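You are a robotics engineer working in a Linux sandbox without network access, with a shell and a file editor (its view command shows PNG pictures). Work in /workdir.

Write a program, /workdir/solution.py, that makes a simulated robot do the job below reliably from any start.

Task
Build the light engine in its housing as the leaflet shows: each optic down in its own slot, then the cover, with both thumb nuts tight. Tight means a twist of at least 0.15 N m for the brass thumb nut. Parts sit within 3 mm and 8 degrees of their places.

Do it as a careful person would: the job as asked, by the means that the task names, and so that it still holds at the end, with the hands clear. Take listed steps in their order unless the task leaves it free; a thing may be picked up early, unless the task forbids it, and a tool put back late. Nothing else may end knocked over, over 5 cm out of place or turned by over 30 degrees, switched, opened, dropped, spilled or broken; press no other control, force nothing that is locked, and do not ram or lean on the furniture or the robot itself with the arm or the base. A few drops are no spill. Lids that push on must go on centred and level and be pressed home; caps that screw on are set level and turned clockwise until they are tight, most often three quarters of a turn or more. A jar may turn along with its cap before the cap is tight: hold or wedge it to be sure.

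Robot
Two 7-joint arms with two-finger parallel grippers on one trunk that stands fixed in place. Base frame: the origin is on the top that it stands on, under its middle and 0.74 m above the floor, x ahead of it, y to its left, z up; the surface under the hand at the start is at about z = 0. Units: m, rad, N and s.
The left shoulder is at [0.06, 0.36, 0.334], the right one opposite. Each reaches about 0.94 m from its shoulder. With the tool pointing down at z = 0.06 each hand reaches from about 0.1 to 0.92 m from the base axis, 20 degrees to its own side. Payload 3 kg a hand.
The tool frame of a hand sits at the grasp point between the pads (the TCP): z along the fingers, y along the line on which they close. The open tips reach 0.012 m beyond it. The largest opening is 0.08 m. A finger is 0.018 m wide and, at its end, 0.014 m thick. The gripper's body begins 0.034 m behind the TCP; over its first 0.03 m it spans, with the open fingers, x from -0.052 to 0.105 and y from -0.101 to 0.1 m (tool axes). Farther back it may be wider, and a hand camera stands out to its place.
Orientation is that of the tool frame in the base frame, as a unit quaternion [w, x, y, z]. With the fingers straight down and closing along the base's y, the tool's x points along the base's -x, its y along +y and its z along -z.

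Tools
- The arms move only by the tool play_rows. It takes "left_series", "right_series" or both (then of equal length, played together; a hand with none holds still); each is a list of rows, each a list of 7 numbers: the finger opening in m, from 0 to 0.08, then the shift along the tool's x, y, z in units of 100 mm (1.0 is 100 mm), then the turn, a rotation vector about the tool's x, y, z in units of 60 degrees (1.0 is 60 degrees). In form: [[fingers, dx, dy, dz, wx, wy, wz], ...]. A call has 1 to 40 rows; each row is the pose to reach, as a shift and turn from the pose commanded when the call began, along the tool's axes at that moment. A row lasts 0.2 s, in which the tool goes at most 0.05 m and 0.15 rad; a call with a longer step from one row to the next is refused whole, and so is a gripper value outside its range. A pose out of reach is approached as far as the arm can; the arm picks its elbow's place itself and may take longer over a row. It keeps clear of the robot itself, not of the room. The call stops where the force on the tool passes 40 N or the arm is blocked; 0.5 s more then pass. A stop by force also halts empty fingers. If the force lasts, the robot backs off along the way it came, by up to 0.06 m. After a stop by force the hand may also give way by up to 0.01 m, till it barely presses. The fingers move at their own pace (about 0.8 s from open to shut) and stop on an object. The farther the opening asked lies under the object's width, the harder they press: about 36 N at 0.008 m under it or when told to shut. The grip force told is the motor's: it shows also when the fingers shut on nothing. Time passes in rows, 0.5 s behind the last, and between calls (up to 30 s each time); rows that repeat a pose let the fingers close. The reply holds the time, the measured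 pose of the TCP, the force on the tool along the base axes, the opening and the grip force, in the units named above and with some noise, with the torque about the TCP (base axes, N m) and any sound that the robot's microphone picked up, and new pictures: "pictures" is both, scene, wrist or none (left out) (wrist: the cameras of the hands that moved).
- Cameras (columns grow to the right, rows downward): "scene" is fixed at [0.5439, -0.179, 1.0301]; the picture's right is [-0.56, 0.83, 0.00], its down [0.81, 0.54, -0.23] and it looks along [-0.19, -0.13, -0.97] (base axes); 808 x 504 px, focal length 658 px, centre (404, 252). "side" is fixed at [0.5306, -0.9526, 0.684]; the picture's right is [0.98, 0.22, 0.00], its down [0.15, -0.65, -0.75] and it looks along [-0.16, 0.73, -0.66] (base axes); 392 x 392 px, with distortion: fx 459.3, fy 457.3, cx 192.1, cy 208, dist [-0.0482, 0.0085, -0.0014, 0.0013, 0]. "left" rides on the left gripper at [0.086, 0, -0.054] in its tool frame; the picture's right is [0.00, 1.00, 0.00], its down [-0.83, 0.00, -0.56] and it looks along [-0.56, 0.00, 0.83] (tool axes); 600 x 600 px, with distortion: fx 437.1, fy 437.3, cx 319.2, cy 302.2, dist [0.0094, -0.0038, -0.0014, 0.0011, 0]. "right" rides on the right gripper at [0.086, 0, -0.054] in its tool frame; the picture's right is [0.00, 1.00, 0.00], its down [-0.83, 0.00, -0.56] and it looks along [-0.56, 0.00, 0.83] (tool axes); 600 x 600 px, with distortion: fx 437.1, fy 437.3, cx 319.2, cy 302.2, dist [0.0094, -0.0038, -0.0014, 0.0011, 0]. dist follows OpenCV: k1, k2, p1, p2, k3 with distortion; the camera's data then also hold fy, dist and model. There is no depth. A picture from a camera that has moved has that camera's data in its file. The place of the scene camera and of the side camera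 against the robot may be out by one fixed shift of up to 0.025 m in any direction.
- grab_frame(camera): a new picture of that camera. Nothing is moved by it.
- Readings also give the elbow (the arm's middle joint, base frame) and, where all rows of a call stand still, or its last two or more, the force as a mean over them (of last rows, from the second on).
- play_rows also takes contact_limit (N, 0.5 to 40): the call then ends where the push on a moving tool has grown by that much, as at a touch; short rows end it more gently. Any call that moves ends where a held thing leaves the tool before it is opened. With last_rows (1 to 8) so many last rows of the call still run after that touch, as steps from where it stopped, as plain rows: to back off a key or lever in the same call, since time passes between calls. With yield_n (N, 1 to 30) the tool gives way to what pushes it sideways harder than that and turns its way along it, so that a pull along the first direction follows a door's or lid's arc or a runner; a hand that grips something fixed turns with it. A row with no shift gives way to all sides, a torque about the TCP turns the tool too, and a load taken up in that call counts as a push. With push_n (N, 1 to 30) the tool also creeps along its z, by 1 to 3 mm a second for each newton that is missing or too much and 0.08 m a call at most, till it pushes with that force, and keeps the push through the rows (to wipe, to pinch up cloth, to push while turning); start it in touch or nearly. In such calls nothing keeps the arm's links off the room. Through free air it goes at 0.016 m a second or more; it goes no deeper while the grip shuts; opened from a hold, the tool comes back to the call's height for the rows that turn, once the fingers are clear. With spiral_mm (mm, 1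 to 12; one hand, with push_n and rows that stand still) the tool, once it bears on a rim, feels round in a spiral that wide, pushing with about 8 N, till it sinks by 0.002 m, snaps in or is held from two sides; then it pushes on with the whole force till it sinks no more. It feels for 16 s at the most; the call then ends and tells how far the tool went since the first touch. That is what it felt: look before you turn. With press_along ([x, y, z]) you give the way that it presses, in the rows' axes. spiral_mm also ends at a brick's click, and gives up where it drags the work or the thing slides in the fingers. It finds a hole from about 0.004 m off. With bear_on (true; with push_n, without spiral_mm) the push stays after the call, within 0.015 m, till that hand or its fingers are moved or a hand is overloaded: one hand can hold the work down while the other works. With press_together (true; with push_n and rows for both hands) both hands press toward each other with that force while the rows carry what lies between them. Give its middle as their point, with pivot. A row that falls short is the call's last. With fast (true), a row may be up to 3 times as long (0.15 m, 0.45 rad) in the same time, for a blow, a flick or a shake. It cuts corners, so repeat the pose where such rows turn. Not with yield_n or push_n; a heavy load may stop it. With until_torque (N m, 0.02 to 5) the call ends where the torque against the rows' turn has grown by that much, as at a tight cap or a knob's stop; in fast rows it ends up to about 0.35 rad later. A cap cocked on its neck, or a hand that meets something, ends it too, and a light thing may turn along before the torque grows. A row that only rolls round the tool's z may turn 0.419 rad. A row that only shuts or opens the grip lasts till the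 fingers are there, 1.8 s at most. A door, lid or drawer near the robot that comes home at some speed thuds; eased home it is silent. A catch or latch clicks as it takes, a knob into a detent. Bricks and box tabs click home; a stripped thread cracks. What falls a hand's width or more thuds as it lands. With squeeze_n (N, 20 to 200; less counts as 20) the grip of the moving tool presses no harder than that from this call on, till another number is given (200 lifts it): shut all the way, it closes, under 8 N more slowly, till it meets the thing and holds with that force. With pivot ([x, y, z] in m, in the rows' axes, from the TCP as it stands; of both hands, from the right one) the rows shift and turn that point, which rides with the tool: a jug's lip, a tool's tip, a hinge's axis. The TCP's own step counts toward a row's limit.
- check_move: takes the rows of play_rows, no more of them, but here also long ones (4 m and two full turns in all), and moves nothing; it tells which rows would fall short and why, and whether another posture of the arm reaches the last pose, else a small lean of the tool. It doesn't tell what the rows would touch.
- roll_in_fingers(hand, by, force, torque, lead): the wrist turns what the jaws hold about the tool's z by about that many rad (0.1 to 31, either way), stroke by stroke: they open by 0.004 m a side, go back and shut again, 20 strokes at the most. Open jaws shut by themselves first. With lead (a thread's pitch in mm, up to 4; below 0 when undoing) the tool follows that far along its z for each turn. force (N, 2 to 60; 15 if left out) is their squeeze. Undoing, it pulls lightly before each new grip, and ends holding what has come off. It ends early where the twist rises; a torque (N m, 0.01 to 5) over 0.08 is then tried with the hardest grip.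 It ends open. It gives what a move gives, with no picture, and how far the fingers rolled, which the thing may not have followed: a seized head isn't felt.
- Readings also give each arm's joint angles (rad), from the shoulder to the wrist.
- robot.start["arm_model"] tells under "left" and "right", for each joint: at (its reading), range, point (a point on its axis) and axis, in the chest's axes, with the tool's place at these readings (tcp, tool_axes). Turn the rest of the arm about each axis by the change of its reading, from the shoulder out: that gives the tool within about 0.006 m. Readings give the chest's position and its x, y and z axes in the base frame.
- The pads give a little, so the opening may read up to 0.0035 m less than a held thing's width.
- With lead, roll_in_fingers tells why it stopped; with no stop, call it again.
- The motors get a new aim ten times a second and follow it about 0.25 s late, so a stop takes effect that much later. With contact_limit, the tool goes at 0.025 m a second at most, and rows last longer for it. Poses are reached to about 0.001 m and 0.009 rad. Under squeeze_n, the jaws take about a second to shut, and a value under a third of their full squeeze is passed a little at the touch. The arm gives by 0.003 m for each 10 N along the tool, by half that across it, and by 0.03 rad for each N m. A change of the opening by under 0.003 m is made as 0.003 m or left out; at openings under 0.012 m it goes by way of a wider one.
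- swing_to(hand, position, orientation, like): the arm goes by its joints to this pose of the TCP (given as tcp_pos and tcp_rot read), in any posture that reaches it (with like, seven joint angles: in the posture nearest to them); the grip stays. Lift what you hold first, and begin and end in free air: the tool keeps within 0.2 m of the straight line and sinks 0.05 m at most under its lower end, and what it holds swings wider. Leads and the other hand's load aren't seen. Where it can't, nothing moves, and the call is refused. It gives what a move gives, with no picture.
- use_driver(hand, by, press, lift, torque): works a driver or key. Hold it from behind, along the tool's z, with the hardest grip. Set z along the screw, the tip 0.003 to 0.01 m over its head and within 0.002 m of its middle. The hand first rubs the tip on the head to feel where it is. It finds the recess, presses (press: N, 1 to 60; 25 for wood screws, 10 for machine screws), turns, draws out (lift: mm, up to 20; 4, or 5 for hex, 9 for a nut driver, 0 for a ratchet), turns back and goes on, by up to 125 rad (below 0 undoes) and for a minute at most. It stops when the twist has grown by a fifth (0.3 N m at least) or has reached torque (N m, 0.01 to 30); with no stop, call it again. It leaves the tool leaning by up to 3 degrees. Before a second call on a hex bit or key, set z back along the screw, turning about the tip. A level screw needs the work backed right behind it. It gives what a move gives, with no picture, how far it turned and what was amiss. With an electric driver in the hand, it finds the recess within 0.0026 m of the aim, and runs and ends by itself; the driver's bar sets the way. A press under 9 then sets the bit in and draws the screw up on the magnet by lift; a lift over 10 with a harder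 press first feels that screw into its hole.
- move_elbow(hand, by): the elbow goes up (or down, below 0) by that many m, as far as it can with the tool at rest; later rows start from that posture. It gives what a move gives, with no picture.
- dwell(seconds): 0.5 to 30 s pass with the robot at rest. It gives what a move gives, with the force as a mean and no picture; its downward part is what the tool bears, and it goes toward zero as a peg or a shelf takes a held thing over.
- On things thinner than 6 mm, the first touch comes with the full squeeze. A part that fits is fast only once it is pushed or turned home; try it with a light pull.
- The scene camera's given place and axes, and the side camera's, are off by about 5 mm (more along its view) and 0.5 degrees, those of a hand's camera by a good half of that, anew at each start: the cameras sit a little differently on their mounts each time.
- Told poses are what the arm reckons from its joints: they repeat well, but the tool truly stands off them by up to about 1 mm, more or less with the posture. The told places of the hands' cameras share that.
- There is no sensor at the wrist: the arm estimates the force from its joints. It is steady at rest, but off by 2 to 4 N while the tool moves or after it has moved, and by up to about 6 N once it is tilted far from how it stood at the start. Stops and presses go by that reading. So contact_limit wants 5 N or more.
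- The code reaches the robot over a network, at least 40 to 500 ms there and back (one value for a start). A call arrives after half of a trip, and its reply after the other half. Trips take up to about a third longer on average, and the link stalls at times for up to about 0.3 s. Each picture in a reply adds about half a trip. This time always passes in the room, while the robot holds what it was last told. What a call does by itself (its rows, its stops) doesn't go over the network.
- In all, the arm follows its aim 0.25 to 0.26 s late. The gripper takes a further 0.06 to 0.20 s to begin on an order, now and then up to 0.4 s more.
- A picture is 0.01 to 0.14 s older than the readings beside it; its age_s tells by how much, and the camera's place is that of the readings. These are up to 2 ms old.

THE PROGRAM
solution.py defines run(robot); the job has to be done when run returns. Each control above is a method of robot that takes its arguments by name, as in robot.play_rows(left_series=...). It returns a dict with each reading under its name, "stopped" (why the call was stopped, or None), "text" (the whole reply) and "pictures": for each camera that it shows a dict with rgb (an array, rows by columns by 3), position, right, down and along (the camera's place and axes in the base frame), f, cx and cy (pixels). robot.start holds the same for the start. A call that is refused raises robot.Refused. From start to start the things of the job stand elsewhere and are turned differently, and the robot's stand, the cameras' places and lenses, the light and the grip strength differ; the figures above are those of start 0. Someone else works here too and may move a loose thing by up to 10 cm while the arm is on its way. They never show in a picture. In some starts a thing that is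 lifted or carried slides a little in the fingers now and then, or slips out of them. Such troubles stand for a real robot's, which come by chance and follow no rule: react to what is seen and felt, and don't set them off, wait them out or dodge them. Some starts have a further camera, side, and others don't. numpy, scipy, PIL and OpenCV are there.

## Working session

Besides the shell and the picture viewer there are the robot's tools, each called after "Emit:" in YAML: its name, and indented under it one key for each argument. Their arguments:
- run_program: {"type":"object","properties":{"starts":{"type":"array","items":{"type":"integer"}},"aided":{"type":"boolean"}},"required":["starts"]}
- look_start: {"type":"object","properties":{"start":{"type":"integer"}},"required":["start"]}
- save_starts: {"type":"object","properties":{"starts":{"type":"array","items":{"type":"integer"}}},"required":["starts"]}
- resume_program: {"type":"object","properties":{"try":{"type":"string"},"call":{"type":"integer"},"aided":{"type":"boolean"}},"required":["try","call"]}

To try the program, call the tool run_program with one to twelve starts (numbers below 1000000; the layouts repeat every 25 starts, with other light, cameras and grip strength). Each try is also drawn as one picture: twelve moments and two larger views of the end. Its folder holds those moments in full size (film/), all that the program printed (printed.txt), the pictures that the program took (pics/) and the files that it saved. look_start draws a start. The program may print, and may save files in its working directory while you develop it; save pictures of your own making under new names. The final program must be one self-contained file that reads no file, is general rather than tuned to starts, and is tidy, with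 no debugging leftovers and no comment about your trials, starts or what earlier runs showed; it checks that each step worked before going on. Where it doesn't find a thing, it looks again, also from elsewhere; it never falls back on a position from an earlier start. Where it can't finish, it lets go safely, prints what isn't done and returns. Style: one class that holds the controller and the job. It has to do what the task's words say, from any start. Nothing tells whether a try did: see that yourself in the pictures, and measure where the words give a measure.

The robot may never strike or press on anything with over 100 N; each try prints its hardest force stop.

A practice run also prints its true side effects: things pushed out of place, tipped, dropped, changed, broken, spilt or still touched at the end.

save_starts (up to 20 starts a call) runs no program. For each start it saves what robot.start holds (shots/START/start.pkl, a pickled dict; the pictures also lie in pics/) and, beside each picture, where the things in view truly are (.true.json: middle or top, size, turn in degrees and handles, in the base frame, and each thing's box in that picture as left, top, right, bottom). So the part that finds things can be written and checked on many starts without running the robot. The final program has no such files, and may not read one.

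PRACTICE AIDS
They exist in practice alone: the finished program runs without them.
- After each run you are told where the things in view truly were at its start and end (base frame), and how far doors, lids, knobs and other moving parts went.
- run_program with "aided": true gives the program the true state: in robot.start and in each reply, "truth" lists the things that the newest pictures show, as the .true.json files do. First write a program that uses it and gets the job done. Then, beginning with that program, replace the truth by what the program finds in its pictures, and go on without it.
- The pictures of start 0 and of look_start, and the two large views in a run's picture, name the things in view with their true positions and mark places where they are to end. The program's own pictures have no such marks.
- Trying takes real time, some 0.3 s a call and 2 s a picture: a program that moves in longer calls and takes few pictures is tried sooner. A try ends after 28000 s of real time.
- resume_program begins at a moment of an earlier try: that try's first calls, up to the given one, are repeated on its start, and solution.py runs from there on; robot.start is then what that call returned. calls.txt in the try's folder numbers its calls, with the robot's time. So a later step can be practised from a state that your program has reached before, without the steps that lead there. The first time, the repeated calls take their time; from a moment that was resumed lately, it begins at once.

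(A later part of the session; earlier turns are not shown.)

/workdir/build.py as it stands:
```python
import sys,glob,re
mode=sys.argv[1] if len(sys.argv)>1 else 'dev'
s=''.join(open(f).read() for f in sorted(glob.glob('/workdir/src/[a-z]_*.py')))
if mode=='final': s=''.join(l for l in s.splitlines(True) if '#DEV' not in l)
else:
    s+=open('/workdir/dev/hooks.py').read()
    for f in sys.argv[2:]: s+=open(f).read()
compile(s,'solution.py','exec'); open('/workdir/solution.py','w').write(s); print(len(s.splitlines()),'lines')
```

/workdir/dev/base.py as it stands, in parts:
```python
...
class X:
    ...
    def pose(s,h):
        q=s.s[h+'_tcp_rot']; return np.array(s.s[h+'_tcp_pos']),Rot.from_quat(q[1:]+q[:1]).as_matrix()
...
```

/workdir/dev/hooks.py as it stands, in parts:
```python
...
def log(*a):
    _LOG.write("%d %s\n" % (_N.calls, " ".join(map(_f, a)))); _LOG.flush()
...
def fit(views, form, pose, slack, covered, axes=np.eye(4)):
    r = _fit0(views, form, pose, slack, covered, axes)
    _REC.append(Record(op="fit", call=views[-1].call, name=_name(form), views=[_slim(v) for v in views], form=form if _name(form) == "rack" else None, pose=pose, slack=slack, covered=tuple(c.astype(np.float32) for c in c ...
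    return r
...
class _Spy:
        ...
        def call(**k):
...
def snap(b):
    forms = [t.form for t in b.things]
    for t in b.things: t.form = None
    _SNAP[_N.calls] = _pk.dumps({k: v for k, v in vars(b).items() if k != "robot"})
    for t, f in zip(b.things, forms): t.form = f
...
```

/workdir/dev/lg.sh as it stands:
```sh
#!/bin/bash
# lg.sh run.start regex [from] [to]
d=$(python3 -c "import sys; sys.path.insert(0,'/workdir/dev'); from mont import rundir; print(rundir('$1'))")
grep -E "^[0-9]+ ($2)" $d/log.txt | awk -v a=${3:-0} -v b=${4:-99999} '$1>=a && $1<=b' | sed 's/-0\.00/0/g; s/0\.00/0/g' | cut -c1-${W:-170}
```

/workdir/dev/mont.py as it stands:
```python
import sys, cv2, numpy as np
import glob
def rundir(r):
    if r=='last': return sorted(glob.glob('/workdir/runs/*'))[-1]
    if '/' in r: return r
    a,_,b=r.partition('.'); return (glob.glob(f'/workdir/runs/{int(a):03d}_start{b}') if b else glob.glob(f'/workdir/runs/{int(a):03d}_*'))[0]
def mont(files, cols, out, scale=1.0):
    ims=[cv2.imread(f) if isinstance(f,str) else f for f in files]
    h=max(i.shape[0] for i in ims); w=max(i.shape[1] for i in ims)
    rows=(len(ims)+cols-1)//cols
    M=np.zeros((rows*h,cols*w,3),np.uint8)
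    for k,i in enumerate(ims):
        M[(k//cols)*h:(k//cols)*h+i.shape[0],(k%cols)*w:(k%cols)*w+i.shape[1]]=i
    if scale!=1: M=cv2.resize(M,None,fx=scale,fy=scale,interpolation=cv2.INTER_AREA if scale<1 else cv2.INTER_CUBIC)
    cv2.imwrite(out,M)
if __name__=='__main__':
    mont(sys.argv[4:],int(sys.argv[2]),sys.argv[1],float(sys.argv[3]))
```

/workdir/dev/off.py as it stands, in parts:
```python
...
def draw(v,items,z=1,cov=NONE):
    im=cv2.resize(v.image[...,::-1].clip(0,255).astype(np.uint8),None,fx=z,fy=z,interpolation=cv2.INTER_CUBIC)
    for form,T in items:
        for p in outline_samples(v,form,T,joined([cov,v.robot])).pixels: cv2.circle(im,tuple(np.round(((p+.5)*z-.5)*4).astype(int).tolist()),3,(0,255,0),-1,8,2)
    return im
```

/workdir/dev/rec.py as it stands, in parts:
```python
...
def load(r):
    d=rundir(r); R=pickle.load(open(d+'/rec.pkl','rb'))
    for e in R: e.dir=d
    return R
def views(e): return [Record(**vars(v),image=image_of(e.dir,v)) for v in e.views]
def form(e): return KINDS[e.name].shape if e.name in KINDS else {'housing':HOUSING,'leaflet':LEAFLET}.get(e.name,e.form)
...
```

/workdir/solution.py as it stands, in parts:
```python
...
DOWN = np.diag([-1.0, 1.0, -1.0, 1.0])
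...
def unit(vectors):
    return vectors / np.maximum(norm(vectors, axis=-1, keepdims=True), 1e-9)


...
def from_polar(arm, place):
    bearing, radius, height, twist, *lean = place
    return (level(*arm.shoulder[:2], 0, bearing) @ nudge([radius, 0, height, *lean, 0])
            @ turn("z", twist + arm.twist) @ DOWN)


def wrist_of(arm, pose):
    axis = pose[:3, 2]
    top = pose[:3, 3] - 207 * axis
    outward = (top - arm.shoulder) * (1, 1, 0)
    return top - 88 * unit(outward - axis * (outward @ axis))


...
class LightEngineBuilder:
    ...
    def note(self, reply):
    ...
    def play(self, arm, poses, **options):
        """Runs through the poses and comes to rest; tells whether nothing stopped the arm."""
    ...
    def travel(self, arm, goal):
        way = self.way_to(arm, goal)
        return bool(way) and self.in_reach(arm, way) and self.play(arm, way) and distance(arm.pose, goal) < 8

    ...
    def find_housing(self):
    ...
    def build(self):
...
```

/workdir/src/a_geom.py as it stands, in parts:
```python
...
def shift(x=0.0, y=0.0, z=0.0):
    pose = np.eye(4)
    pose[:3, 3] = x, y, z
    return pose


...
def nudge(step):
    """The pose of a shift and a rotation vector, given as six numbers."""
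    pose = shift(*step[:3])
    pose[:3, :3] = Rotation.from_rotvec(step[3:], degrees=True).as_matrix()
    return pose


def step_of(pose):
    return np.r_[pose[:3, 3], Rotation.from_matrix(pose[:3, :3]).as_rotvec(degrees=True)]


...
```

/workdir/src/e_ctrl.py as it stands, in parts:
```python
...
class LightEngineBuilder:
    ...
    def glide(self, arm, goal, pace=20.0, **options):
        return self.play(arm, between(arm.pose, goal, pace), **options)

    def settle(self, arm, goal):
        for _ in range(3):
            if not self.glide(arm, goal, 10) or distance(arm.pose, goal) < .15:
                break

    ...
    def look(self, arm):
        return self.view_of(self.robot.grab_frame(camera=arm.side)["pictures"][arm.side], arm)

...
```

Emit:
run_program:
  starts: [6,2,7]

```text
start 6: the program ran to its end; ended at 235 s after 162 calls; force stops 0; side effects: optics blue is still touched; picture: runs/009_start6/film.png
truly, at the start (base frame, m): ultraviolet filter middle [0.555, -0.405, 0.027], turned -40.0 degrees; lens array middle [0.493, -0.478, 0.027], turned -40.0 degrees; lens array middle [0.564, -0.496, 0.027], turned -40.0 degrees; polarising converter middle [0.626, -0.423, 0.027], turned -40.0 degrees; condenser middle [0.502, -0.569, 0.027], turned -40.0 degrees; yellow colour splitter middle [0.543, -0.521, 0.027], turned -40.0 degrees; pink colour splitter middle [0.513, -0.454, 0.027], turned -40.0 degrees; fold mirror middle [0.452, -0.527, 0.027], turned -40.0 degrees; fold mirror middle [0.605, -0.447, 0.027], turned -40.0 degrees; fold mirror middle [0.575, -0.38, 0.027], turned -40.0 degrees; relay lens middle [0.534, -0.429, 0.027], turned -40.0 degrees; blue picture panel middle [0.585, -0.472, 0.034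], turned -40.0 degrees; green picture panel middle [0.472, -0.502, 0.034], turned -40.0 degrees; red picture panel middle [0.523, -0.545, 0.034], turned -40.0 degrees; cross prism middle [0.411, -0.114, 0.017], turned -153.0 degrees; flanged objective middle [0.345, -0.046, 0.02], turned 106.0 degrees
truly, at the end (base frame, m): ultraviolet filter middle [0.555, -0.405, 0.027], turned -40.0 degrees; lens array middle [0.493, -0.478, 0.027], turned -40.0 degrees; lens array middle [0.564, -0.496, 0.027], turned -40.0 degrees; polarising converter middle [0.626, -0.423, 0.027], turned -40.0 degrees; condenser middle [0.502, -0.57, 0.027], turned -40.0 degrees; yellow colour splitter middle [0.543, -0.521, 0.027], turned -40.0 degrees; pink colour splitter middle [0.513, -0.454, 0.027], turned -40.0 degrees; fold mirror middle [0.452, -0.527, 0.027], turned -40.0 degrees; fold mirror middle [0.605, -0.447, 0.027], turned -40.0 degrees; fold mirror middle [0.575, -0.38, 0.027], turned -40.0 degrees; relay lens middle [0.534, -0.429, 0.027], turned -40.0 degrees; blue picture panel middle [0.351, -0.267, 0.038], turned 45.0 degrees; green picture panel middle [0.385, -0.268, 0.038], turned -45.0 degrees; red picture panel middle [0.385, -0.302, 0.038], turned 45.0 degrees; cross prism middle [0.368, -0.285, 0.029], turned -135.0 degrees; flanged objective middle [0.345, -0.046, 0.02], turned 106.0 degrees
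RuntimeError: insert failed

start 2: the program ran to its end; ended at 336 s after 237 calls; force stops 0; side effects: optics mirror1 is still touched; picture: runs/009_start2/film.png
truly, at the start (base frame, m): ultraviolet filter middle [0.504, -0.415, 0.027], turned -68.0 degrees; lens array middle [0.415, -0.451, 0.027], turned -68.0 degrees; lens array middle [0.469, -0.5, 0.027], turned -68.0 degrees; polarising converter middle [0.558, -0.465, 0.027], turned -68.0 degrees; condenser middle [0.38, -0.536, 0.027], turned -68.0 degrees; yellow colour splitter middle [0.439, -0.512, 0.027], turned -68.0 degrees; pink colour splitter middle [0.444, -0.439, 0.027], turned -68.0 degrees; fold mirror middle [0.355, -0.474, 0.027], turned -68.0 degrees; fold mirror middle [0.528, -0.477, 0.027], turned -68.0 degrees; fold mirror middle [0.534, -0.404, 0.027], turned -68.0 degrees; relay lens middle [0.474, -0.427, 0.027], turned -68.0 degrees; blue picture panel middle [0.499, -0.489, 0.034], turned -68.0 degrees; green picture panel middle [0.385, -0.463, 0.034], turned -68.0 degrees; red picture panel middle [0.409, -0.524, 0.034], turned -68.0 degrees; cross prism middle [0.512, -0.19, 0.017], turned -15.0 degrees; flanged objective middle [0.538, -0.257, 0.02], turned 114.0 degrees
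truly, at the end (base frame, m): ultraviolet filter middle [0.504, -0.415, 0.027], turned -68.0 degrees; lens array middle [0.415, -0.451, 0.027], turned -68.0 degrees; lens array middle [0.469, -0.5, 0.027], turned -68.0 degrees; polarising converter middle [0.558, -0.465, 0.027], turned -68.0 degrees; condenser middle [0.38, -0.535, 0.027], turned -68.0 degrees; yellow colour splitter middle [0.439, -0.512, 0.027], turned -68.0 degrees; pink colour splitter middle [0.445, -0.439, 0.027], turned -68.0 degrees; fold mirror middle [0.331, -0.247, 0.031], turned 90.0 degrees; fold mirror middle [0.455, -0.274, 0.045], turned -90.0 degrees; fold mirror middle [0.405, -0.322, 0.031], turned 0.0 degrees; relay lens middle [0.474, -0.427, 0.027], turned -68.0 degrees; blue picture panel middle [0.352, -0.268, 0.038], turned 45.0 degrees; green picture panel middle [0.385, -0.268, 0.038], turned -45.0 degrees; red picture panel middle [0.385, -0.302, 0.038], turned 45.0 degrees; cross prism middle [0.368, -0.285, 0.029], turned -45.0 degrees; flanged objective middle [0.538, -0.257, 0.02], turned 114.0 degrees
RuntimeError: insert failed

start 7: the program ran to its end; ended at 474 s after 353 calls; force stops 0; side effects: optics array1 is still touched; picture: runs/009_start7/film.png
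truly, at the start (base frame, m): ultraviolet filter middle [0.567, -0.426, 0.027], turned -66.0 degrees; lens array middle [0.48, -0.466, 0.027], turned -66.0 degrees; lens array middle [0.536, -0.513, 0.027], turned -66.0 degrees; polarising converter middle [0.623, -0.473, 0.027], turned -66.0 degrees; condenser middle [0.449, -0.553, 0.027], turned -66.0 degrees; yellow colour splitter middle [0.507, -0.526, 0.027], turned -66.0 degrees; pink colour splitter middle [0.509, -0.453, 0.027], turned -66.0 degrees; fold mirror middle [0.421, -0.493, 0.027], turned -66.0 degrees; fold mirror middle [0.594, -0.486, 0.027], turned -66.0 degrees; fold mirror middle [0.596, -0.413, 0.027], turned -66.0 degrees; relay lens middle [0.538, -0.44, 0.027], turned -66.0 degrees; blue picture panel middle [0.565, -0.5, 0.034], turned -66.0 degrees; green picture panel middle [0.45, -0.479, 0.034], turned -66.0 degrees; red picture panel middle [0.478, -0.539, 0.034], turned -66.0 degrees; cross prism middle [0.317, -0.425, 0.017], turned 119.0 degrees; flanged objective middle [0.275, -0.362, 0.02], turned 3.0 degrees
truly, at the end (base frame, m): ultraviolet filter middle [0.567, -0.426, 0.027], turned -66.0 degrees; lens array middle [0.296, -0.116, 0.031], turned 45.0 degrees; lens array middle [0.313, -0.134, 0.031], turned 45.0 degrees; polarising converter middle [0.623, -0.473, 0.027], turned -66.0 degrees; condenser middle [0.448, -0.552, 0.027], turned -66.0 degrees; yellow colour splitter middle [0.379, -0.2, 0.031], turned -90.0 degrees; pink colour splitter middle [0.417, -0.237, 0.031], turned -90.0 degrees; fold mirror middle [0.331, -0.248, 0.031], turned -90.0 degrees; fold mirror middle [0.454, -0.274, 0.031], turned -90.0 degrees; fold mirror middle [0.406,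 -0.323, 0.031], turned 0.0 degrees; relay lens middle [0.43, -0.298, 0.031], turned -45.0 degrees; blue picture panel middle [0.351, -0.268, 0.038], turned 45.0 degrees; green picture panel middle [0.385, -0.268, 0.038], turned -45.0 degrees; red picture panel middle [0.385, -0.302, 0.038], turned 45.0 degrees; cross prism middle [0.368, -0.285, 0.029], turned 135.0 degrees; flanged objective middle [0.275, -0.362, 0.02], turned 3.0 degrees
RuntimeError: insert failed
```

```bash
cd /workdir; dev/lg.sh 9.6 "rack|locate|grip|held|hous|enter|seat" 118 145; echo; dev/lg.sh 9.2 "opt|rack|locate|grip|held|hous|enter|seat" 190 222; echo; dev/lg.sh 9.7 "rack|locate|grip|held|hous|enter|seat" 305 330; dev/lg.sh 9.7 "elbow|short" | head -12;  dev/lg.sh 9.7 seated | awk '{printf "%s ",$5}'
```

```text
122 gripped 28.00 [-0.50 0 1.50] [-0.64 0.13 0.78 | 0.36 0.04 -0.01]
123 held 0.55 150 [-0.02 0.04 0 | -0.01 0 0]
123 held 0.76 147 [-0.13 3.43 0.04 | 4.43 0.19 -0.11]
127 held 0.45 148 [0.20 0.10 0.03 | 0.03 0 0.01]
127 held 0.66 158 [0.11 -1.12 -10.21 | -2.99 0.29 0.24]
127 housing 0.96 590 [0.24 0.11 -0.15 | 0 0 -0.07]
131 entered 0 0 [0.01 0.04 0.25] [0.80 0.10 1.40]
132 seated [0.11 -0.36 10.15] [0.60 -0.90 0]
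136 entered 0.80 0 [0.24 0 0.25] [0.10 0.10 0.50]
137 seated [0.24 0.20 10.25] [0 0.20 1.20]
141 entered -0.80 0 [-0.33 -0.23 0.45] [3.60 -3.30 2.50]
142 seated [-0.43 -0.33 10.25] [0.40 -1.30 0.70]

190 entered 0 0 [0.10 0.40 0.68] [1.90 0.30 -1.00]
191 seated [-0.20 0.10 -0.32] [2.70 0.60 -0.20]
194 option right mirror 16.51 [0 0 31.00 | -180 0 -90] [True, True, True, True, True, True] [-14.10 482.31 38.86 -9.56 0 0] [12.21 402.95 43.31 -57.36 0.04 0.02]
197 rack 0.97 654 [456.08 -469.60 -0.01 | 0 0 -68.61]
197 locate mirror 0.96 110 [527.82 -476.97 7.99 | 0 0 -68.68] [0.02 0.11 0 | 0 0 -0.07]
204 gripped 41.90 [0.70 -0.20 -0.60] [-0.16 -0.10 -0.01 | -0.23 -0.04 0]
205 held 0.85 117 [0.08 0.01 0.04 | -0.06 -0.01 0.05]
205 held 0.87 136 [0.14 -0.22 0.20 | -0.12 -0.06 0.08]
209 held 0.94 140 [0.11 0.10 0.07 | -0.05 -0.01 0.03]
209 held 0.96 138 [0.18 3.92 -3.61 | 4.60 0.24 0.54]
209 housing 1.00 356 [0.38 -0.31 0.06 | 0 0 -0.07]
213 entered 0 0 [0.81 -0.63 1.61] [0.50 3.20 -0.50]
217 entered 0.80 0 [0.41 -0.33 1.61] [4.30 -0.10 1.50]
221 entered -0.80 0 [-0.09 0.17 1.61] [1.50 0.50 -0.40]

307 entered 0 0 [0.40 -0.17 0.13] [-0.80 -1.10 -3.20]
308 seated [0 0.13 -0.47] [-0.80 -1.20 -2.00]
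314 rack 0.98 414 [521.87 -482.52 -0.67 | 0 0 -65.48]
314 locate lens array 0.94 108 [535.58 -512.59 7.33 | 0 0 -65.33] [0.05 -0.01 0 | 0 0 0.15]
321 gripped 35.90 [-0.70 -0.20 -2.00] [-0.15 0.03 0.13 | -0.05 0.22 0.19]
322 held 0.76 135 [-0.28 0.12 0.06 | -0.02 0 0.06]
322 held 0.78 112 [-0.11 0.69 -0.60 | -1.56 0.14 0.25]
326 held 0.48 106 [-0.06 0.02 0.01 | 0 0 -0.01]
326 held 0.82 122 [-0.33 -2.50 -11.81 | -3.14 -0.05 -0.48]
326 housing 0.91 193 [0.16 -0.49 0.11 | 0 0 -0.05]
329 entered 0 0 [-0.44 0 2.19] [0.40 0.40 -2.10]
35 short (row 1: the arm would meet the robot's body; short by 03 m and 0.035 rad; another posture of the arm reaches the last
44 elbow 282.31
45 elbow now 192.07 [-0.32 -0.16 -0.41 | 0.04 0.26 -0.09]
68 elbow 301.23
69 elbow now 242.03 [0.05 -0.14 0.09 | 0.03 0.01 0.10]
92 elbow 58.36
93 elbow now 58.36 [0 -0.28 -0.10 | 0 0 0]
140 elbow 162.77
141 elbow now 64.04 [-0.02 0.07 0.21 | 0.11 -0.06 0.03]
168 elbow 79.81
169 elbow now 56.22 [-0.22 0.80 0.04 | -0.08 -0.08 -0.01]
215 elbow -151.42
0.36] 0.98] -0.02] -0.05] -0.19] -0.21] -0.01] -0.83] 0.19] -0.20] -0.47] 
```

```bash
cd /workdir && sed -i "s#sed 's/-0\\\\.00/0/g; s/0\\\\.00/0/g'#sed -E 's/-?\\\\b0\\\\.00\\\\b/0/g'#" dev/lg.sh; cat > dev/t4.py <<'E'
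from rec import *
ims=[]
for r,cs in (('9.6',(123,127)),('9.2',(205,209)),('9.7',(322,326))):
    R=load(r)
    for c in cs:
        e=[e for e in R if e.call==c][1]; v=views(e)[0]
        im=draw(v,[(form(e),e.out)],2)[560:1200,400:880][::-1,::-1]; ims.append((255*(im/255)**.75).astype(np.uint8))
mont(ims[::2]+ims[1::2],3,'/workdir/view/m1.png',.9)
E
cd dev; python3 t4.py; cat lg.sh | tail -1;  ./lg.sh 9.2 "STOP|enter" 210 240
```

```text
grep -E "^[0-9]+ ($2)" $d/log.txt | awk -v a=${3:-0} -v b=${4:-99999} '$1>=a && $1<=b' | sed -E 's/-?\b0\.00\b/0/g' | cut -c1-${W:-170}
213 STOP touch
213 entered 0 0 [0.81 -0.63 1.61] [0.50 3.20 -0.50]
217 entered 0.80 0 [0.41 -0.33 1.61] [4.30 -0.10 1.50]
221 STOP touch
221 entered -0.80 0 [-0.09 0.17 1.61] [1.50 0.50 -0.40]
225 entered 0 0.80 [0.11 -0.13 1.71] [1.30 -1.40 3.50]
229 entered 0 -0.80 [0.52 0.27 1.61] [0.70 2.40 4.50]
233 entered 1.60 0 [0.41 0.76 2.41] [1.60 -0.10 4.20]
237 STOP touch
237 entered -1.60 0 [-0.19 0.18 2.61] [1.00 -0.70 1.00]
```

View /workdir/view/m1.png

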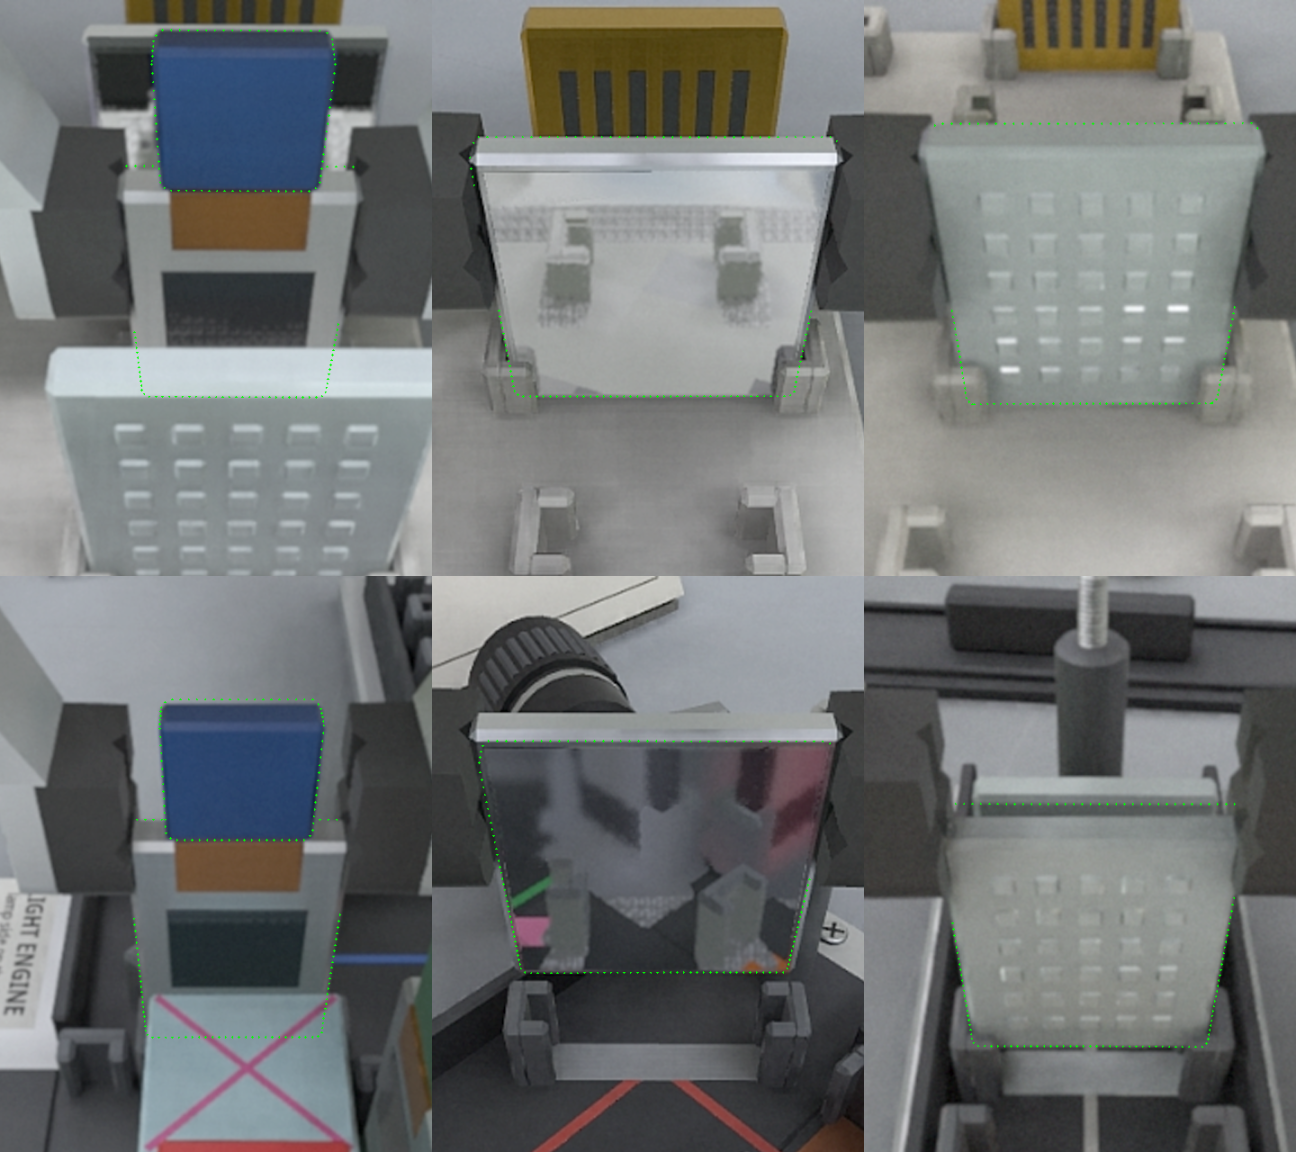

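```bash
cd /workdir
cat > dev/x1.py <<'E'
def DEV_MAIN(b):
    b.find_housing(); arm=b.main
    def show(n):
        r=b.note(b.robot.dwell(seconds=.5)); side=unit(np.cross(wrist_of(arm,arm.pose)-arm.shoulder,(0,0,1)))
        log("Q",n,int((arm.elbow-arm.shoulder)@side),int(arm.elbow[2]),np.degrees(r[arm.side+'_joint angles']).round().astype(int).tolist())
    show('start')
    for p in ((-10,480,320,0,0,0),(-10,480,320,120,0,0),(-10,480,320,-120,0,0),(-10,480,320,0,0,0),(-10,480,120,0,0,0),(15,340,120,100,0,0),(-10,480,120,0,0,0),(15,340,120,-100,0,0),(-10,480,120,0,0,0),(-10,400,120,0,30,0),(-10,400,120,0,-30,0),(-10,400,120,0,0,0),(-10,320,120,0,0,0),(-10,480,120,0,0,0)):
        ok=b.travel(arm,from_polar(arm,p)); show((p,ok))
    b.note(b.robot.move_elbow(hand=arm.side,by=.3)); show('elbow')
    b.play(arm,[arm.pose]*20); show('rest')
E
python3 build.py dev dev/x1.py
```

```text
1205 lines
```

Emit:
run_program:
  starts: [6]
  aided: true

```text
start 6: the program ran to its end; ended at 91 s after 58 calls; force stops 0; side effects: none; picture: runs/010_start6/film.png
truly, at the start (base frame, m): ultraviolet filter middle [0.555, -0.405, 0.027], turned -40.0 degrees; lens array middle [0.493, -0.478, 0.027], turned -40.0 degrees; lens array middle [0.564, -0.496, 0.027], turned -40.0 degrees; polarising converter middle [0.626, -0.423, 0.027], turned -40.0 degrees; condenser middle [0.502, -0.569, 0.027], turned -40.0 degrees; yellow colour splitter middle [0.543, -0.521, 0.027], turned -40.0 degrees; pink colour splitter middle [0.513, -0.454, 0.027], turned -40.0 degrees; fold mirror middle [0.452, -0.527, 0.027], turned -40.0 degrees; fold mirror middle [0.605, -0.447, 0.027], turned -40.0 degrees; fold mirror middle [0.575, -0.38, 0.027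], turned -40.0 degrees; relay lens middle [0.534, -0.429, 0.027], turned -40.0 degrees; blue picture panel middle [0.585, -0.472, 0.034], turned -40.0 degrees; green picture panel middle [0.472, -0.502, 0.034], turned -40.0 degrees; red picture panel middle [0.523, -0.545, 0.034], turned -40.0 degrees; cross prism middle [0.411, -0.114, 0.017], turned -153.0 degrees; flanged objective middle [0.345, -0.046, 0.02], turned 106.0 degrees
truly, at the end (base frame, m): ultraviolet filter middle [0.555, -0.405, 0.027], turned -40.0 degrees; lens array middle [0.493, -0.478, 0.027], turned -40.0 degrees; lens array middle [0.564, -0.496, 0.027], turned -40.0 degrees; polarising converter middle [0.626, -0.423, 0.027], turned -40.0 degrees; condenser middle [0.502, -0.569, 0.027], turned -40.0 degrees; yellow colour splitter middle [0.543, -0.521, 0.027], turned -40.0 degrees; pink colour splitter middle [0.513, -0.454, 0.027], turned -40.0 degrees; fold mirror middle [0.452, -0.527, 0.027], turned -40.0 degrees; fold mirror middle [0.605, -0.447, 0.027], turned -40.0 degrees; fold mirror middle [0.575, -0.38, 0.027], turned -40.0 degrees; relay lens middle [0.534, -0.429, 0.027], turned -40.0 degrees; blue picture panel middle [0.585, -0.472, 0.034], turned -40.0 degrees; green picture panel middle [0.472, -0.502, 0.034], turned -40.0 degrees; red picture panel middle [0.523, -0.545, 0.034], turned -40.0 degrees; cross prism middle [0.411, -0.114, 0.017], turned -153.0 degrees; flanged objective middle [0.345, -0.046, 0.02], turned 106.0 degrees
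```

```bash
cd /workdir && dev/lg.sh last "Q|REF|short|extra|CRASH"
```

```text
11 Q start -41 658 [-5, -15, 30, 119, 3, 107, -8]
14 Q ((-10, 480, 320, 0, 0, 0), np.True_) -7 659 [-17, -11, 7, 133, 1, 58, -46]
17 Q ((-10, 480, 320, 120, 0, 0), np.True_) 0 659 [-9, -11, -1, 133, 0, 58, -165]
21 Q ((-10, 480, 320, -120, 0, 0), np.True_) -20 658 [-30, -11, 19, 133, 5, 58, 72]
24 Q ((-10, 480, 320, 0, 0, 0), np.True_) -7 660 [-18, -11, 8, 133, 2, 58, -46]
27 Q ((-10, 480, 120, 0, 0, 0), np.True_) 8 629 [-17, 11, 7, 141, -3, 28, -43]
30 Q ((15, 340, 120, 100, 0, 0), np.True_) -21 657 [-8, -8, 26, 167, 10, 20, -152]
33 Q ((-10, 480, 120, 0, 0, 0), np.True_) 11 629 [-20, 11, 10, 141, -4, 28, -42]
36 Q ((15, 340, 120, -100, 0, 0), np.True_) -16 658 [-2, -8, 19, 167, 8, 20, 50]
39 Q ((-10, 480, 120, 0, 0, 0), np.True_) 9 628 [-18, 11, 7, 141, -4, 28, -42]
42 Q ((-10, 400, 120, 0, 30, 0), np.True_) -7 642 [-34, 4, 16, 150, 47, 41, -94]
45 Q ((-10, 400, 120, 0, -30, 0), np.True_) 22 643 [-20, 5, 17, 150, -50, 42, 5]
48 Q ((-10, 400, 120, 0, 0, 0), np.True_) 1 649 [-26, 1, 16, 156, -1, 23, -45]
51 Q ((-10, 320, 120, 0, 0, 0), np.True_) -23 659 [-28, -11, 21, 171, 10, 20, -52]
54 Q ((-10, 480, 120, 0, 0, 0), np.True_) 22 627 [-30, 12, 19, 142, -8, 28, -40]
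55 extra {'right hand out of reach, approached as far as the arm can': 'row 1'}
56 Q elbow 22 627 [-30, 12, 19, 142, -8, 28, -40]
58 Q rest 22 627 [-30, 12, 19, 142, -8, 28, -40]
```

```bash
cd /workdir && cat > dev/x2.py <<'E'
def DEV_MAIN(b):
    arm=b.arms[1]; arm.gap=0; P=arm.pose.copy(); b.look(arm)
    for x,y,w in [(0,0,w) for w in (0,-2,-1.5,-1,-.5,.5,1,1.5,2)]+[(x,0,0) for x in (-2,-1.5,-1,-.5,.5,1,1.5,2)]+[(0,x,0) for x in (-2,-1.5,-1,-.5,.5,1,1.5,2)]:
        b.glide(arm,shift(z=P[2,3]+4-arm.pose[2,3])@arm.pose,3)
        aim=P@nudge([x,y,0,0,0,w]); b.settle(arm,shift(z=4)@aim); at=step_of(inv(P)@arm.pose)
        ok=b.glide(arm,shift(z=-4)@aim,1.2,contact_limit=9)
        log("T",x,y,w,at[[0,1,5]],ok,step_of(inv(P)@arm.pose)[[0,1,2,5]],arm.force)
E
python3 build.py dev dev/x2.py; sed -n 209,214p runs/009_start2/calls.txt
```

```text
1202 lines
209 299.7 s grab_frame
210 301.0 s play_rows
211 302.0 s play_rows
212 303.1 s play_rows
213 305.0 s play_rows
214 306.1 s play_rows
```

Emit:
resume_program:
  try: "009_start2"
  call: 213

```text
start 2: the program ran to its end; ended at 471 s after 125 calls; force stops 0; side effects: optics mirror1 is still touched; picture: runs/011_start2/film.png
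truly, at the start (base frame, m): ultraviolet filter middle [0.504, -0.415, 0.027], turned -68.0 degrees; lens array middle [0.415, -0.451, 0.027], turned -68.0 degrees; lens array middle [0.469, -0.5, 0.027], turned -68.0 degrees; polarising converter middle [0.558, -0.465, 0.027], turned -68.0 degrees; condenser middle [0.38, -0.536, 0.027], turned -68.0 degrees; yellow colour splitter middle [0.439, -0.512, 0.027], turned -68.0 degrees; pink colour splitter middle [0.444, -0.439, 0.027], turned -68.0 degrees; fold mirror middle [0.355, -0.474, 0.027], turned -68.0 degrees; fold mirror middle [0.528, -0.477, 0.027], turned -68.0 degrees; fold mirror middle [0.534, -0.404, 0.027], turned -68.0 degrees; relay lens middle [0.474, -0.427, 0.027], turned -68.0 degrees; blue picture panel middle [0.499, -0.489, 0.034], turned -68.0 degrees; green picture panel middle [0.385, -0.463, 0.034], turned -68.0 degrees; red picture panel middle [0.409, -0.524, 0.034], turned -68.0 degrees; cross prism middle [0.512, -0.19, 0.017], turned -15.0 degrees; flanged objective middle [0.538, -0.257, 0.02], turned 114.0 degrees
truly, at the end (base frame, m): ultraviolet filter middle [0.504, -0.415, 0.027], turned -68.0 degrees; lens array middle [0.415, -0.451, 0.027], turned -68.0 degrees; lens array middle [0.469, -0.5, 0.027], turned -68.0 degrees; polarising converter middle [0.558, -0.465, 0.027], turned -68.0 degrees; condenser middle [0.38, -0.535, 0.027], turned -68.0 degrees; yellow colour splitter middle [0.439, -0.512, 0.027], turned -68.0 degrees; pink colour splitter middle [0.445, -0.439, 0.027], turned -68.0 degrees; fold mirror middle [0.331, -0.247, 0.031], turned 90.0 degrees; fold mirror middle [0.454, -0.273, 0.045], turned -90.0 degrees; fold mirror middle [0.405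, -0.322, 0.031], turned 0.0 degrees; relay lens middle [0.474, -0.427, 0.027], turned -68.0 degrees; blue picture panel middle [0.352, -0.268, 0.038], turned 45.0 degrees; green picture panel middle [0.385, -0.268, 0.038], turned -45.0 degrees; red picture panel middle [0.385, -0.302, 0.038], turned 45.0 degrees; cross prism middle [0.368, -0.285, 0.029], turned -45.0 degrees; flanged objective middle [0.538, -0.257, 0.02], turned 114.0 degrees
```

```bash
cd /workdir; ls runs | tail -2; dev/lg.sh last "T |REF|short|extra|CRASH"
```

```text
010_start6
011_start2
6 T 0 0 0 [-1.08 -0.20 0.34] True [-0.02 0.11 4.40 -0.11] [1.30 1.30 0.50]
11 T 0 0 -2 [0.52 0.29 -1.95] False [0.60 0 -0.10 -1.95] [1.20 0.60 0.30]
16 T 0 0 -1.50 [0.32 0.09 -1.49] False [0.20 0.70 0.40 -1.37] [1.80 -0.20 -1.50]
21 T 0 0 -1 [0.42 -0.01 -1.03] False [0.40 0.20 0.30 -1.03] [-0.40 -0.20 -0.90]
26 T 0 0 -0.50 [0.21 -0.61 -0.57] True [-0.11 0.31 3.90 0] [0.40 0 0.80]
31 T 0 0 0.50 [0.02 -0.41 0.46] False [0.20 0.20 0.60 0.46] [0.40 0.90 -0.20]
36 T 0 0 1 [-0.48 -0.41 0.92] False [0.20 -0.10 0.10 0.92] [0.60 0.50 -2.30]
41 T 0 0 1.50 [-0.18 0.49 1.37] False [-0.20 0.50 -0.30 1.26] [-0.10 0.50 0.10]
46 T 0 0 2 [0.01 -0.51 2.29] False [0 0.50 0.10 1.83] [0.20 2.30 0]
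51 T -2 0 0 [-1.69 -0.50 0.12] False [-1.70 -0.30 -1.21 0.12] [1.10 0.90 -2.50]
56 T -1.50 0 0 [-1.98 -0.50 -0.46] False [-1.50 0 -0.71 0.12] [1.70 0.20 0.60]
60 T -1 0 0 [-0.98 -0.10 -0.46] False [-0.80 0 -0.10 0.11] [1.90 -0.60 0.90]
65 T -0.50 0 0 [-0.68 0.19 0.12] False [-0.70 -0.10 0.50 -0.46] [0.60 0.60 -0.30]
70 T 0.50 0 0 [0.32 0.19 0.11] True [0.39 0.51 3.40 0.12] [1.70 -0.80 -0.30]
75 T 1 0 0 [0.51 -0.01 0.11] True [0.29 0.21 3.80 0] [3.50 1.00 -0.50]
80 T 1.50 0 0 [0.62 0.19 -0.23] True [0.59 0.60 3.20 0] [6.10 -0.90 1.40]
85 T 2 0 0 [2.21 -0.42 0.11] True [0.99 1.20 3.50 -0.11] [4.80 0.80 1.30]
90 T 0 -2 0 [-0.19 -2.31 0.34] False [0.40 -0.50 -0.20 0.12] [2.70 2.70 1.00]
95 T 0 -1.50 0 [-0.29 -1.21 0.11] False [-0.80 -1.00 -0.60 0.11] [0.70 4.60 -0.70]
100 T 0 -1 0 [0.01 -1.31 0.11] False [-0.20 -0.40 0.10 -0.34] [-0.20 1.10 2.50]
105 T 0 -0.50 0 [0.61 -0.61 0.12] False [-0.40 -0.40 0.30 0.12] [1.40 1.40 1.90]
110 T 0 0.50 0 [-0.48 0.59 0.11] True [0.19 0.31 3.50 0.12] [0.90 1.20 2.00]
115 T 0 1 0 [-0.48 1.59 -0.23] False [-0.40 1.30 0.30 -0.23] [1.50 0.40 -0.30]
120 T 0 1.50 0 [-0.18 1.59 0.23] False [-0.49 1.50 0.20 0.23] [1.10 0.10 -1.10]
125 T 0 2 0 [0.52 1.49 0.23] False [0.21 1.80 -0.10 0.23] [1.40 0.30 1.00]
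```

```bash
cd /workdir && cat > dev/x2.py <<'E'
def DEV_MAIN(b):
    arm=b.arms[1]; arm.gap=0; P=arm.pose.copy()@shift(.2,.3,0); b.look(arm)
    def wig(aim,n,r,w,z=0,k0=0): return [shift(z=z)@aim@nudge([r*np.cos(1.05*k),r*np.sin(1.05*k),0,0,0,w*np.sin(.6*k)]) for k in range(k0,k0+n)]+[shift(z=z)@aim]
    for mode in 'cab':
      for x,y,w in ((0,0,1),(0,0,-1),(-1,0,.5),(0,1,-.5),(1,-1,.5),(-1.7,0,0)):
        b.glide(arm,shift(z=P[2,3]+4-arm.pose[2,3])@arm.pose,3)
        aim=P@nudge([x,y,0,0,0,w]); b.glide(arm,shift(z=4)@aim)
        ok=b.glide(arm,shift(z=-4)@aim,1.2,contact_limit=9); z0=step_of(inv(P)@arm.pose)[2]; t=_N.t
        aim=aim@shift(z=z0)
        if mode=='a': r=b.play(arm,wig(aim,12,1,1),push_n=6)
        if mode=='b': r=b.play(arm,[arm.pose]*2,push_n=10,spiral_mm=3)
        if mode=='c': r=b.play(arm,wig(aim,12,1,1,-3))
        log("T",mode,x,y,w,z0,r,step_of(inv(P)@arm.pose)[[0,1,2,5]],arm.force,_N.t-t)
      b.look(arm)
E
python3 build.py dev dev/x2.py
```

```text
1209 lines
```

Emit:
resume_program:
  try: "009_start2"
  call: 213

```text
start 2: the program ran to its end; ended at 472 s after 76 calls; force stops 0; side effects: optics mirror1 is still touched; picture: runs/012_start2/film.png
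truly, at the start (base frame, m): ultraviolet filter middle [0.504, -0.415, 0.027], turned -68.0 degrees; lens array middle [0.415, -0.451, 0.027], turned -68.0 degrees; lens array middle [0.469, -0.5, 0.027], turned -68.0 degrees; polarising converter middle [0.558, -0.465, 0.027], turned -68.0 degrees; condenser middle [0.38, -0.536, 0.027], turned -68.0 degrees; yellow colour splitter middle [0.439, -0.512, 0.027], turned -68.0 degrees; pink colour splitter middle [0.444, -0.439, 0.027], turned -68.0 degrees; fold mirror middle [0.355, -0.474, 0.027], turned -68.0 degrees; fold mirror middle [0.528, -0.477, 0.027], turned -68.0 degrees; fold mirror middle [0.534, -0.404, 0.027], turned -68.0 degrees; relay lens middle [0.474, -0.427, 0.027], turned -68.0 degrees; blue picture panel middle [0.499, -0.489, 0.034], turned -68.0 degrees; green picture panel middle [0.385, -0.463, 0.034], turned -68.0 degrees; red picture panel middle [0.409, -0.524, 0.034], turned -68.0 degrees; cross prism middle [0.512, -0.19, 0.017], turned -15.0 degrees; flanged objective middle [0.538, -0.257, 0.02], turned 114.0 degrees
truly, at the end (base frame, m): ultraviolet filter middle [0.504, -0.415, 0.027], turned -68.0 degrees; lens array middle [0.415, -0.451, 0.027], turned -68.0 degrees; lens array middle [0.469, -0.5, 0.027], turned -68.0 degrees; polarising converter middle [0.558, -0.465, 0.027], turned -68.0 degrees; condenser middle [0.38, -0.535, 0.027], turned -68.0 degrees; yellow colour splitter middle [0.439, -0.512, 0.027], turned -68.0 degrees; pink colour splitter middle [0.445, -0.439, 0.027], turned -68.0 degrees; fold mirror middle [0.331, -0.247, 0.031], turned 90.0 degrees; fold mirror middle [0.455, -0.275, 0.032], turned -90.0 degrees; fold mirror middle [0.405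, -0.322, 0.031], turned 0.0 degrees; relay lens middle [0.474, -0.427, 0.027], turned -68.0 degrees; blue picture panel middle [0.352, -0.268, 0.038], turned 45.0 degrees; green picture panel middle [0.385, -0.268, 0.038], turned -45.0 degrees; red picture panel middle [0.385, -0.302, 0.038], turned 45.0 degrees; cross prism middle [0.368, -0.285, 0.029], turned -45.0 degrees; flanged objective middle [0.538, -0.257, 0.02], turned 114.0 degrees
```

```bash
cd /workdir; dev/lg.sh last "T |REF|short|extra|CRASH|STOP [^t]"
```

```text
5 T c 0 0 1 0.10 True [0.19 -0.10 3.20 1.15] [2.10 1.30 -1.40] 3.40
9 T c 0 0 -1 0.30 True [-0.01 0.11 2.90 -0.92] [1.20 -0.50 -1.20] 3.50
13 T c -1 0 0.50 -0.50 True [-0.61 -0.29 2.60 0.46] [0.10 -0.20 -1.10] 3.40
17 T c 0 1 -0.50 3.80 True [0.08 0.61 6.90 -0.46] [1.30 -4.50 1.20] 3.50
21 T c 1 -1 0.50 0.50 True [0.60 -0.50 0.40 0.57] [5.70 4.20 7.20] 3.50
25 T c -1.70 0 0 -1.01 True [-1.00 0.51 2.00 -0.11] [-1.90 1.10 -1.00] 3.50
30 T a 0 0 1 2.90 True [0.05 -0.18 12.00 0.69] [3.50 1.80 2.60] 3.50
34 T a 0 0 -1 0.60 True [0.26 -0.18 10.60 -1.15] [1.50 1.10 0.60] 3.50
38 T a -1 0 0.50 -1.00 True [-0.13 0.32 7.80 0.69] [-0.50 0.60 1.30] 3.50
42 T a 0 1 -0.50 0.30 True [0.25 0.82 12.50 -0.23] [1.70 0.90 1.00] 3.50
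46 T a 1 -1 0.50 0.50 True [0.65 -0.08 11.50 0.11] [4.00 2.80 0.60] 3.40
50 T a -1.70 0 0 -0.81 True [-0.44 0.22 9.70 0] [-1.70 1.50 1.00] 3.40
55 STOP stopped in row 3 (right hand): it sank and bears again, or is held from two sides; the commanded pose is now the measured one
55 extra {'the right tool went since the first touch': [0.0, -0.0005, -0.0046]}
55 T b 0 0 1 3.70 False [-0.36 -0.37 13.90 0.57] [1.10 0.60 -1.30] 7.60
59 STOP stopped in row 3 (right hand): it sank and bears again, or is held from two sides; the commanded pose is now the measured one
59 extra {'the right tool went since the first touch': [-0.0002, -0.0006, 0.0001]}
59 T b 0 0 -1 3.50 False [-0.06 -0.27 13.80 0.34] [-1.00 2.50 0.90] 5.70
63 STOP stopped in row 3 (right hand): it sank and bears again, or is held from two sides; the commanded pose is now the measured one
63 extra {'the right tool went since the first touch': [-0.0006, -0.0003, -0.0131]}
63 T b -1 0 0.50 0.70 False [-0.15 0.43 14.00 -0.11] [2.20 1.60 -0.70] 3.10
67 STOP stopped in row 3 (right hand): it sank and bears again, or is held from two sides; the commanded pose is now the measured one
67 extra {'the right tool went since the first touch': [0.0002, -0.0008, 0.0]}
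67 T b 0 1 -0.50 4.00 False [-0.46 -0.07 14.00 -0.12] [1.30 1.20 0.60] 5.60
71 STOP stopped in row 3 (right hand): it sank and bears again, or is held from two sides; the commanded pose is now the measured one
71 extra {'the right tool went since the first touch': [-0.0015, 0.0008, -0.0001]}
71 T b 1 -1 0.50 2.30 False [1.55 0.62 14.31 0] [1.70 -0.30 -1.20] 7.70
75 STOP stopped in row 3 (right hand): it sank and bears again, or is held from two sides; the commanded pose is now the measured one
75 extra {'the right tool went since the first touch': [-0.0002, -0.0002, -0.0142]}
75 T b -1.70 0 0 -0.51 False [-1.35 0.03 13.79 -0.12] [0.70 2.20 -0.10] 5.00
```

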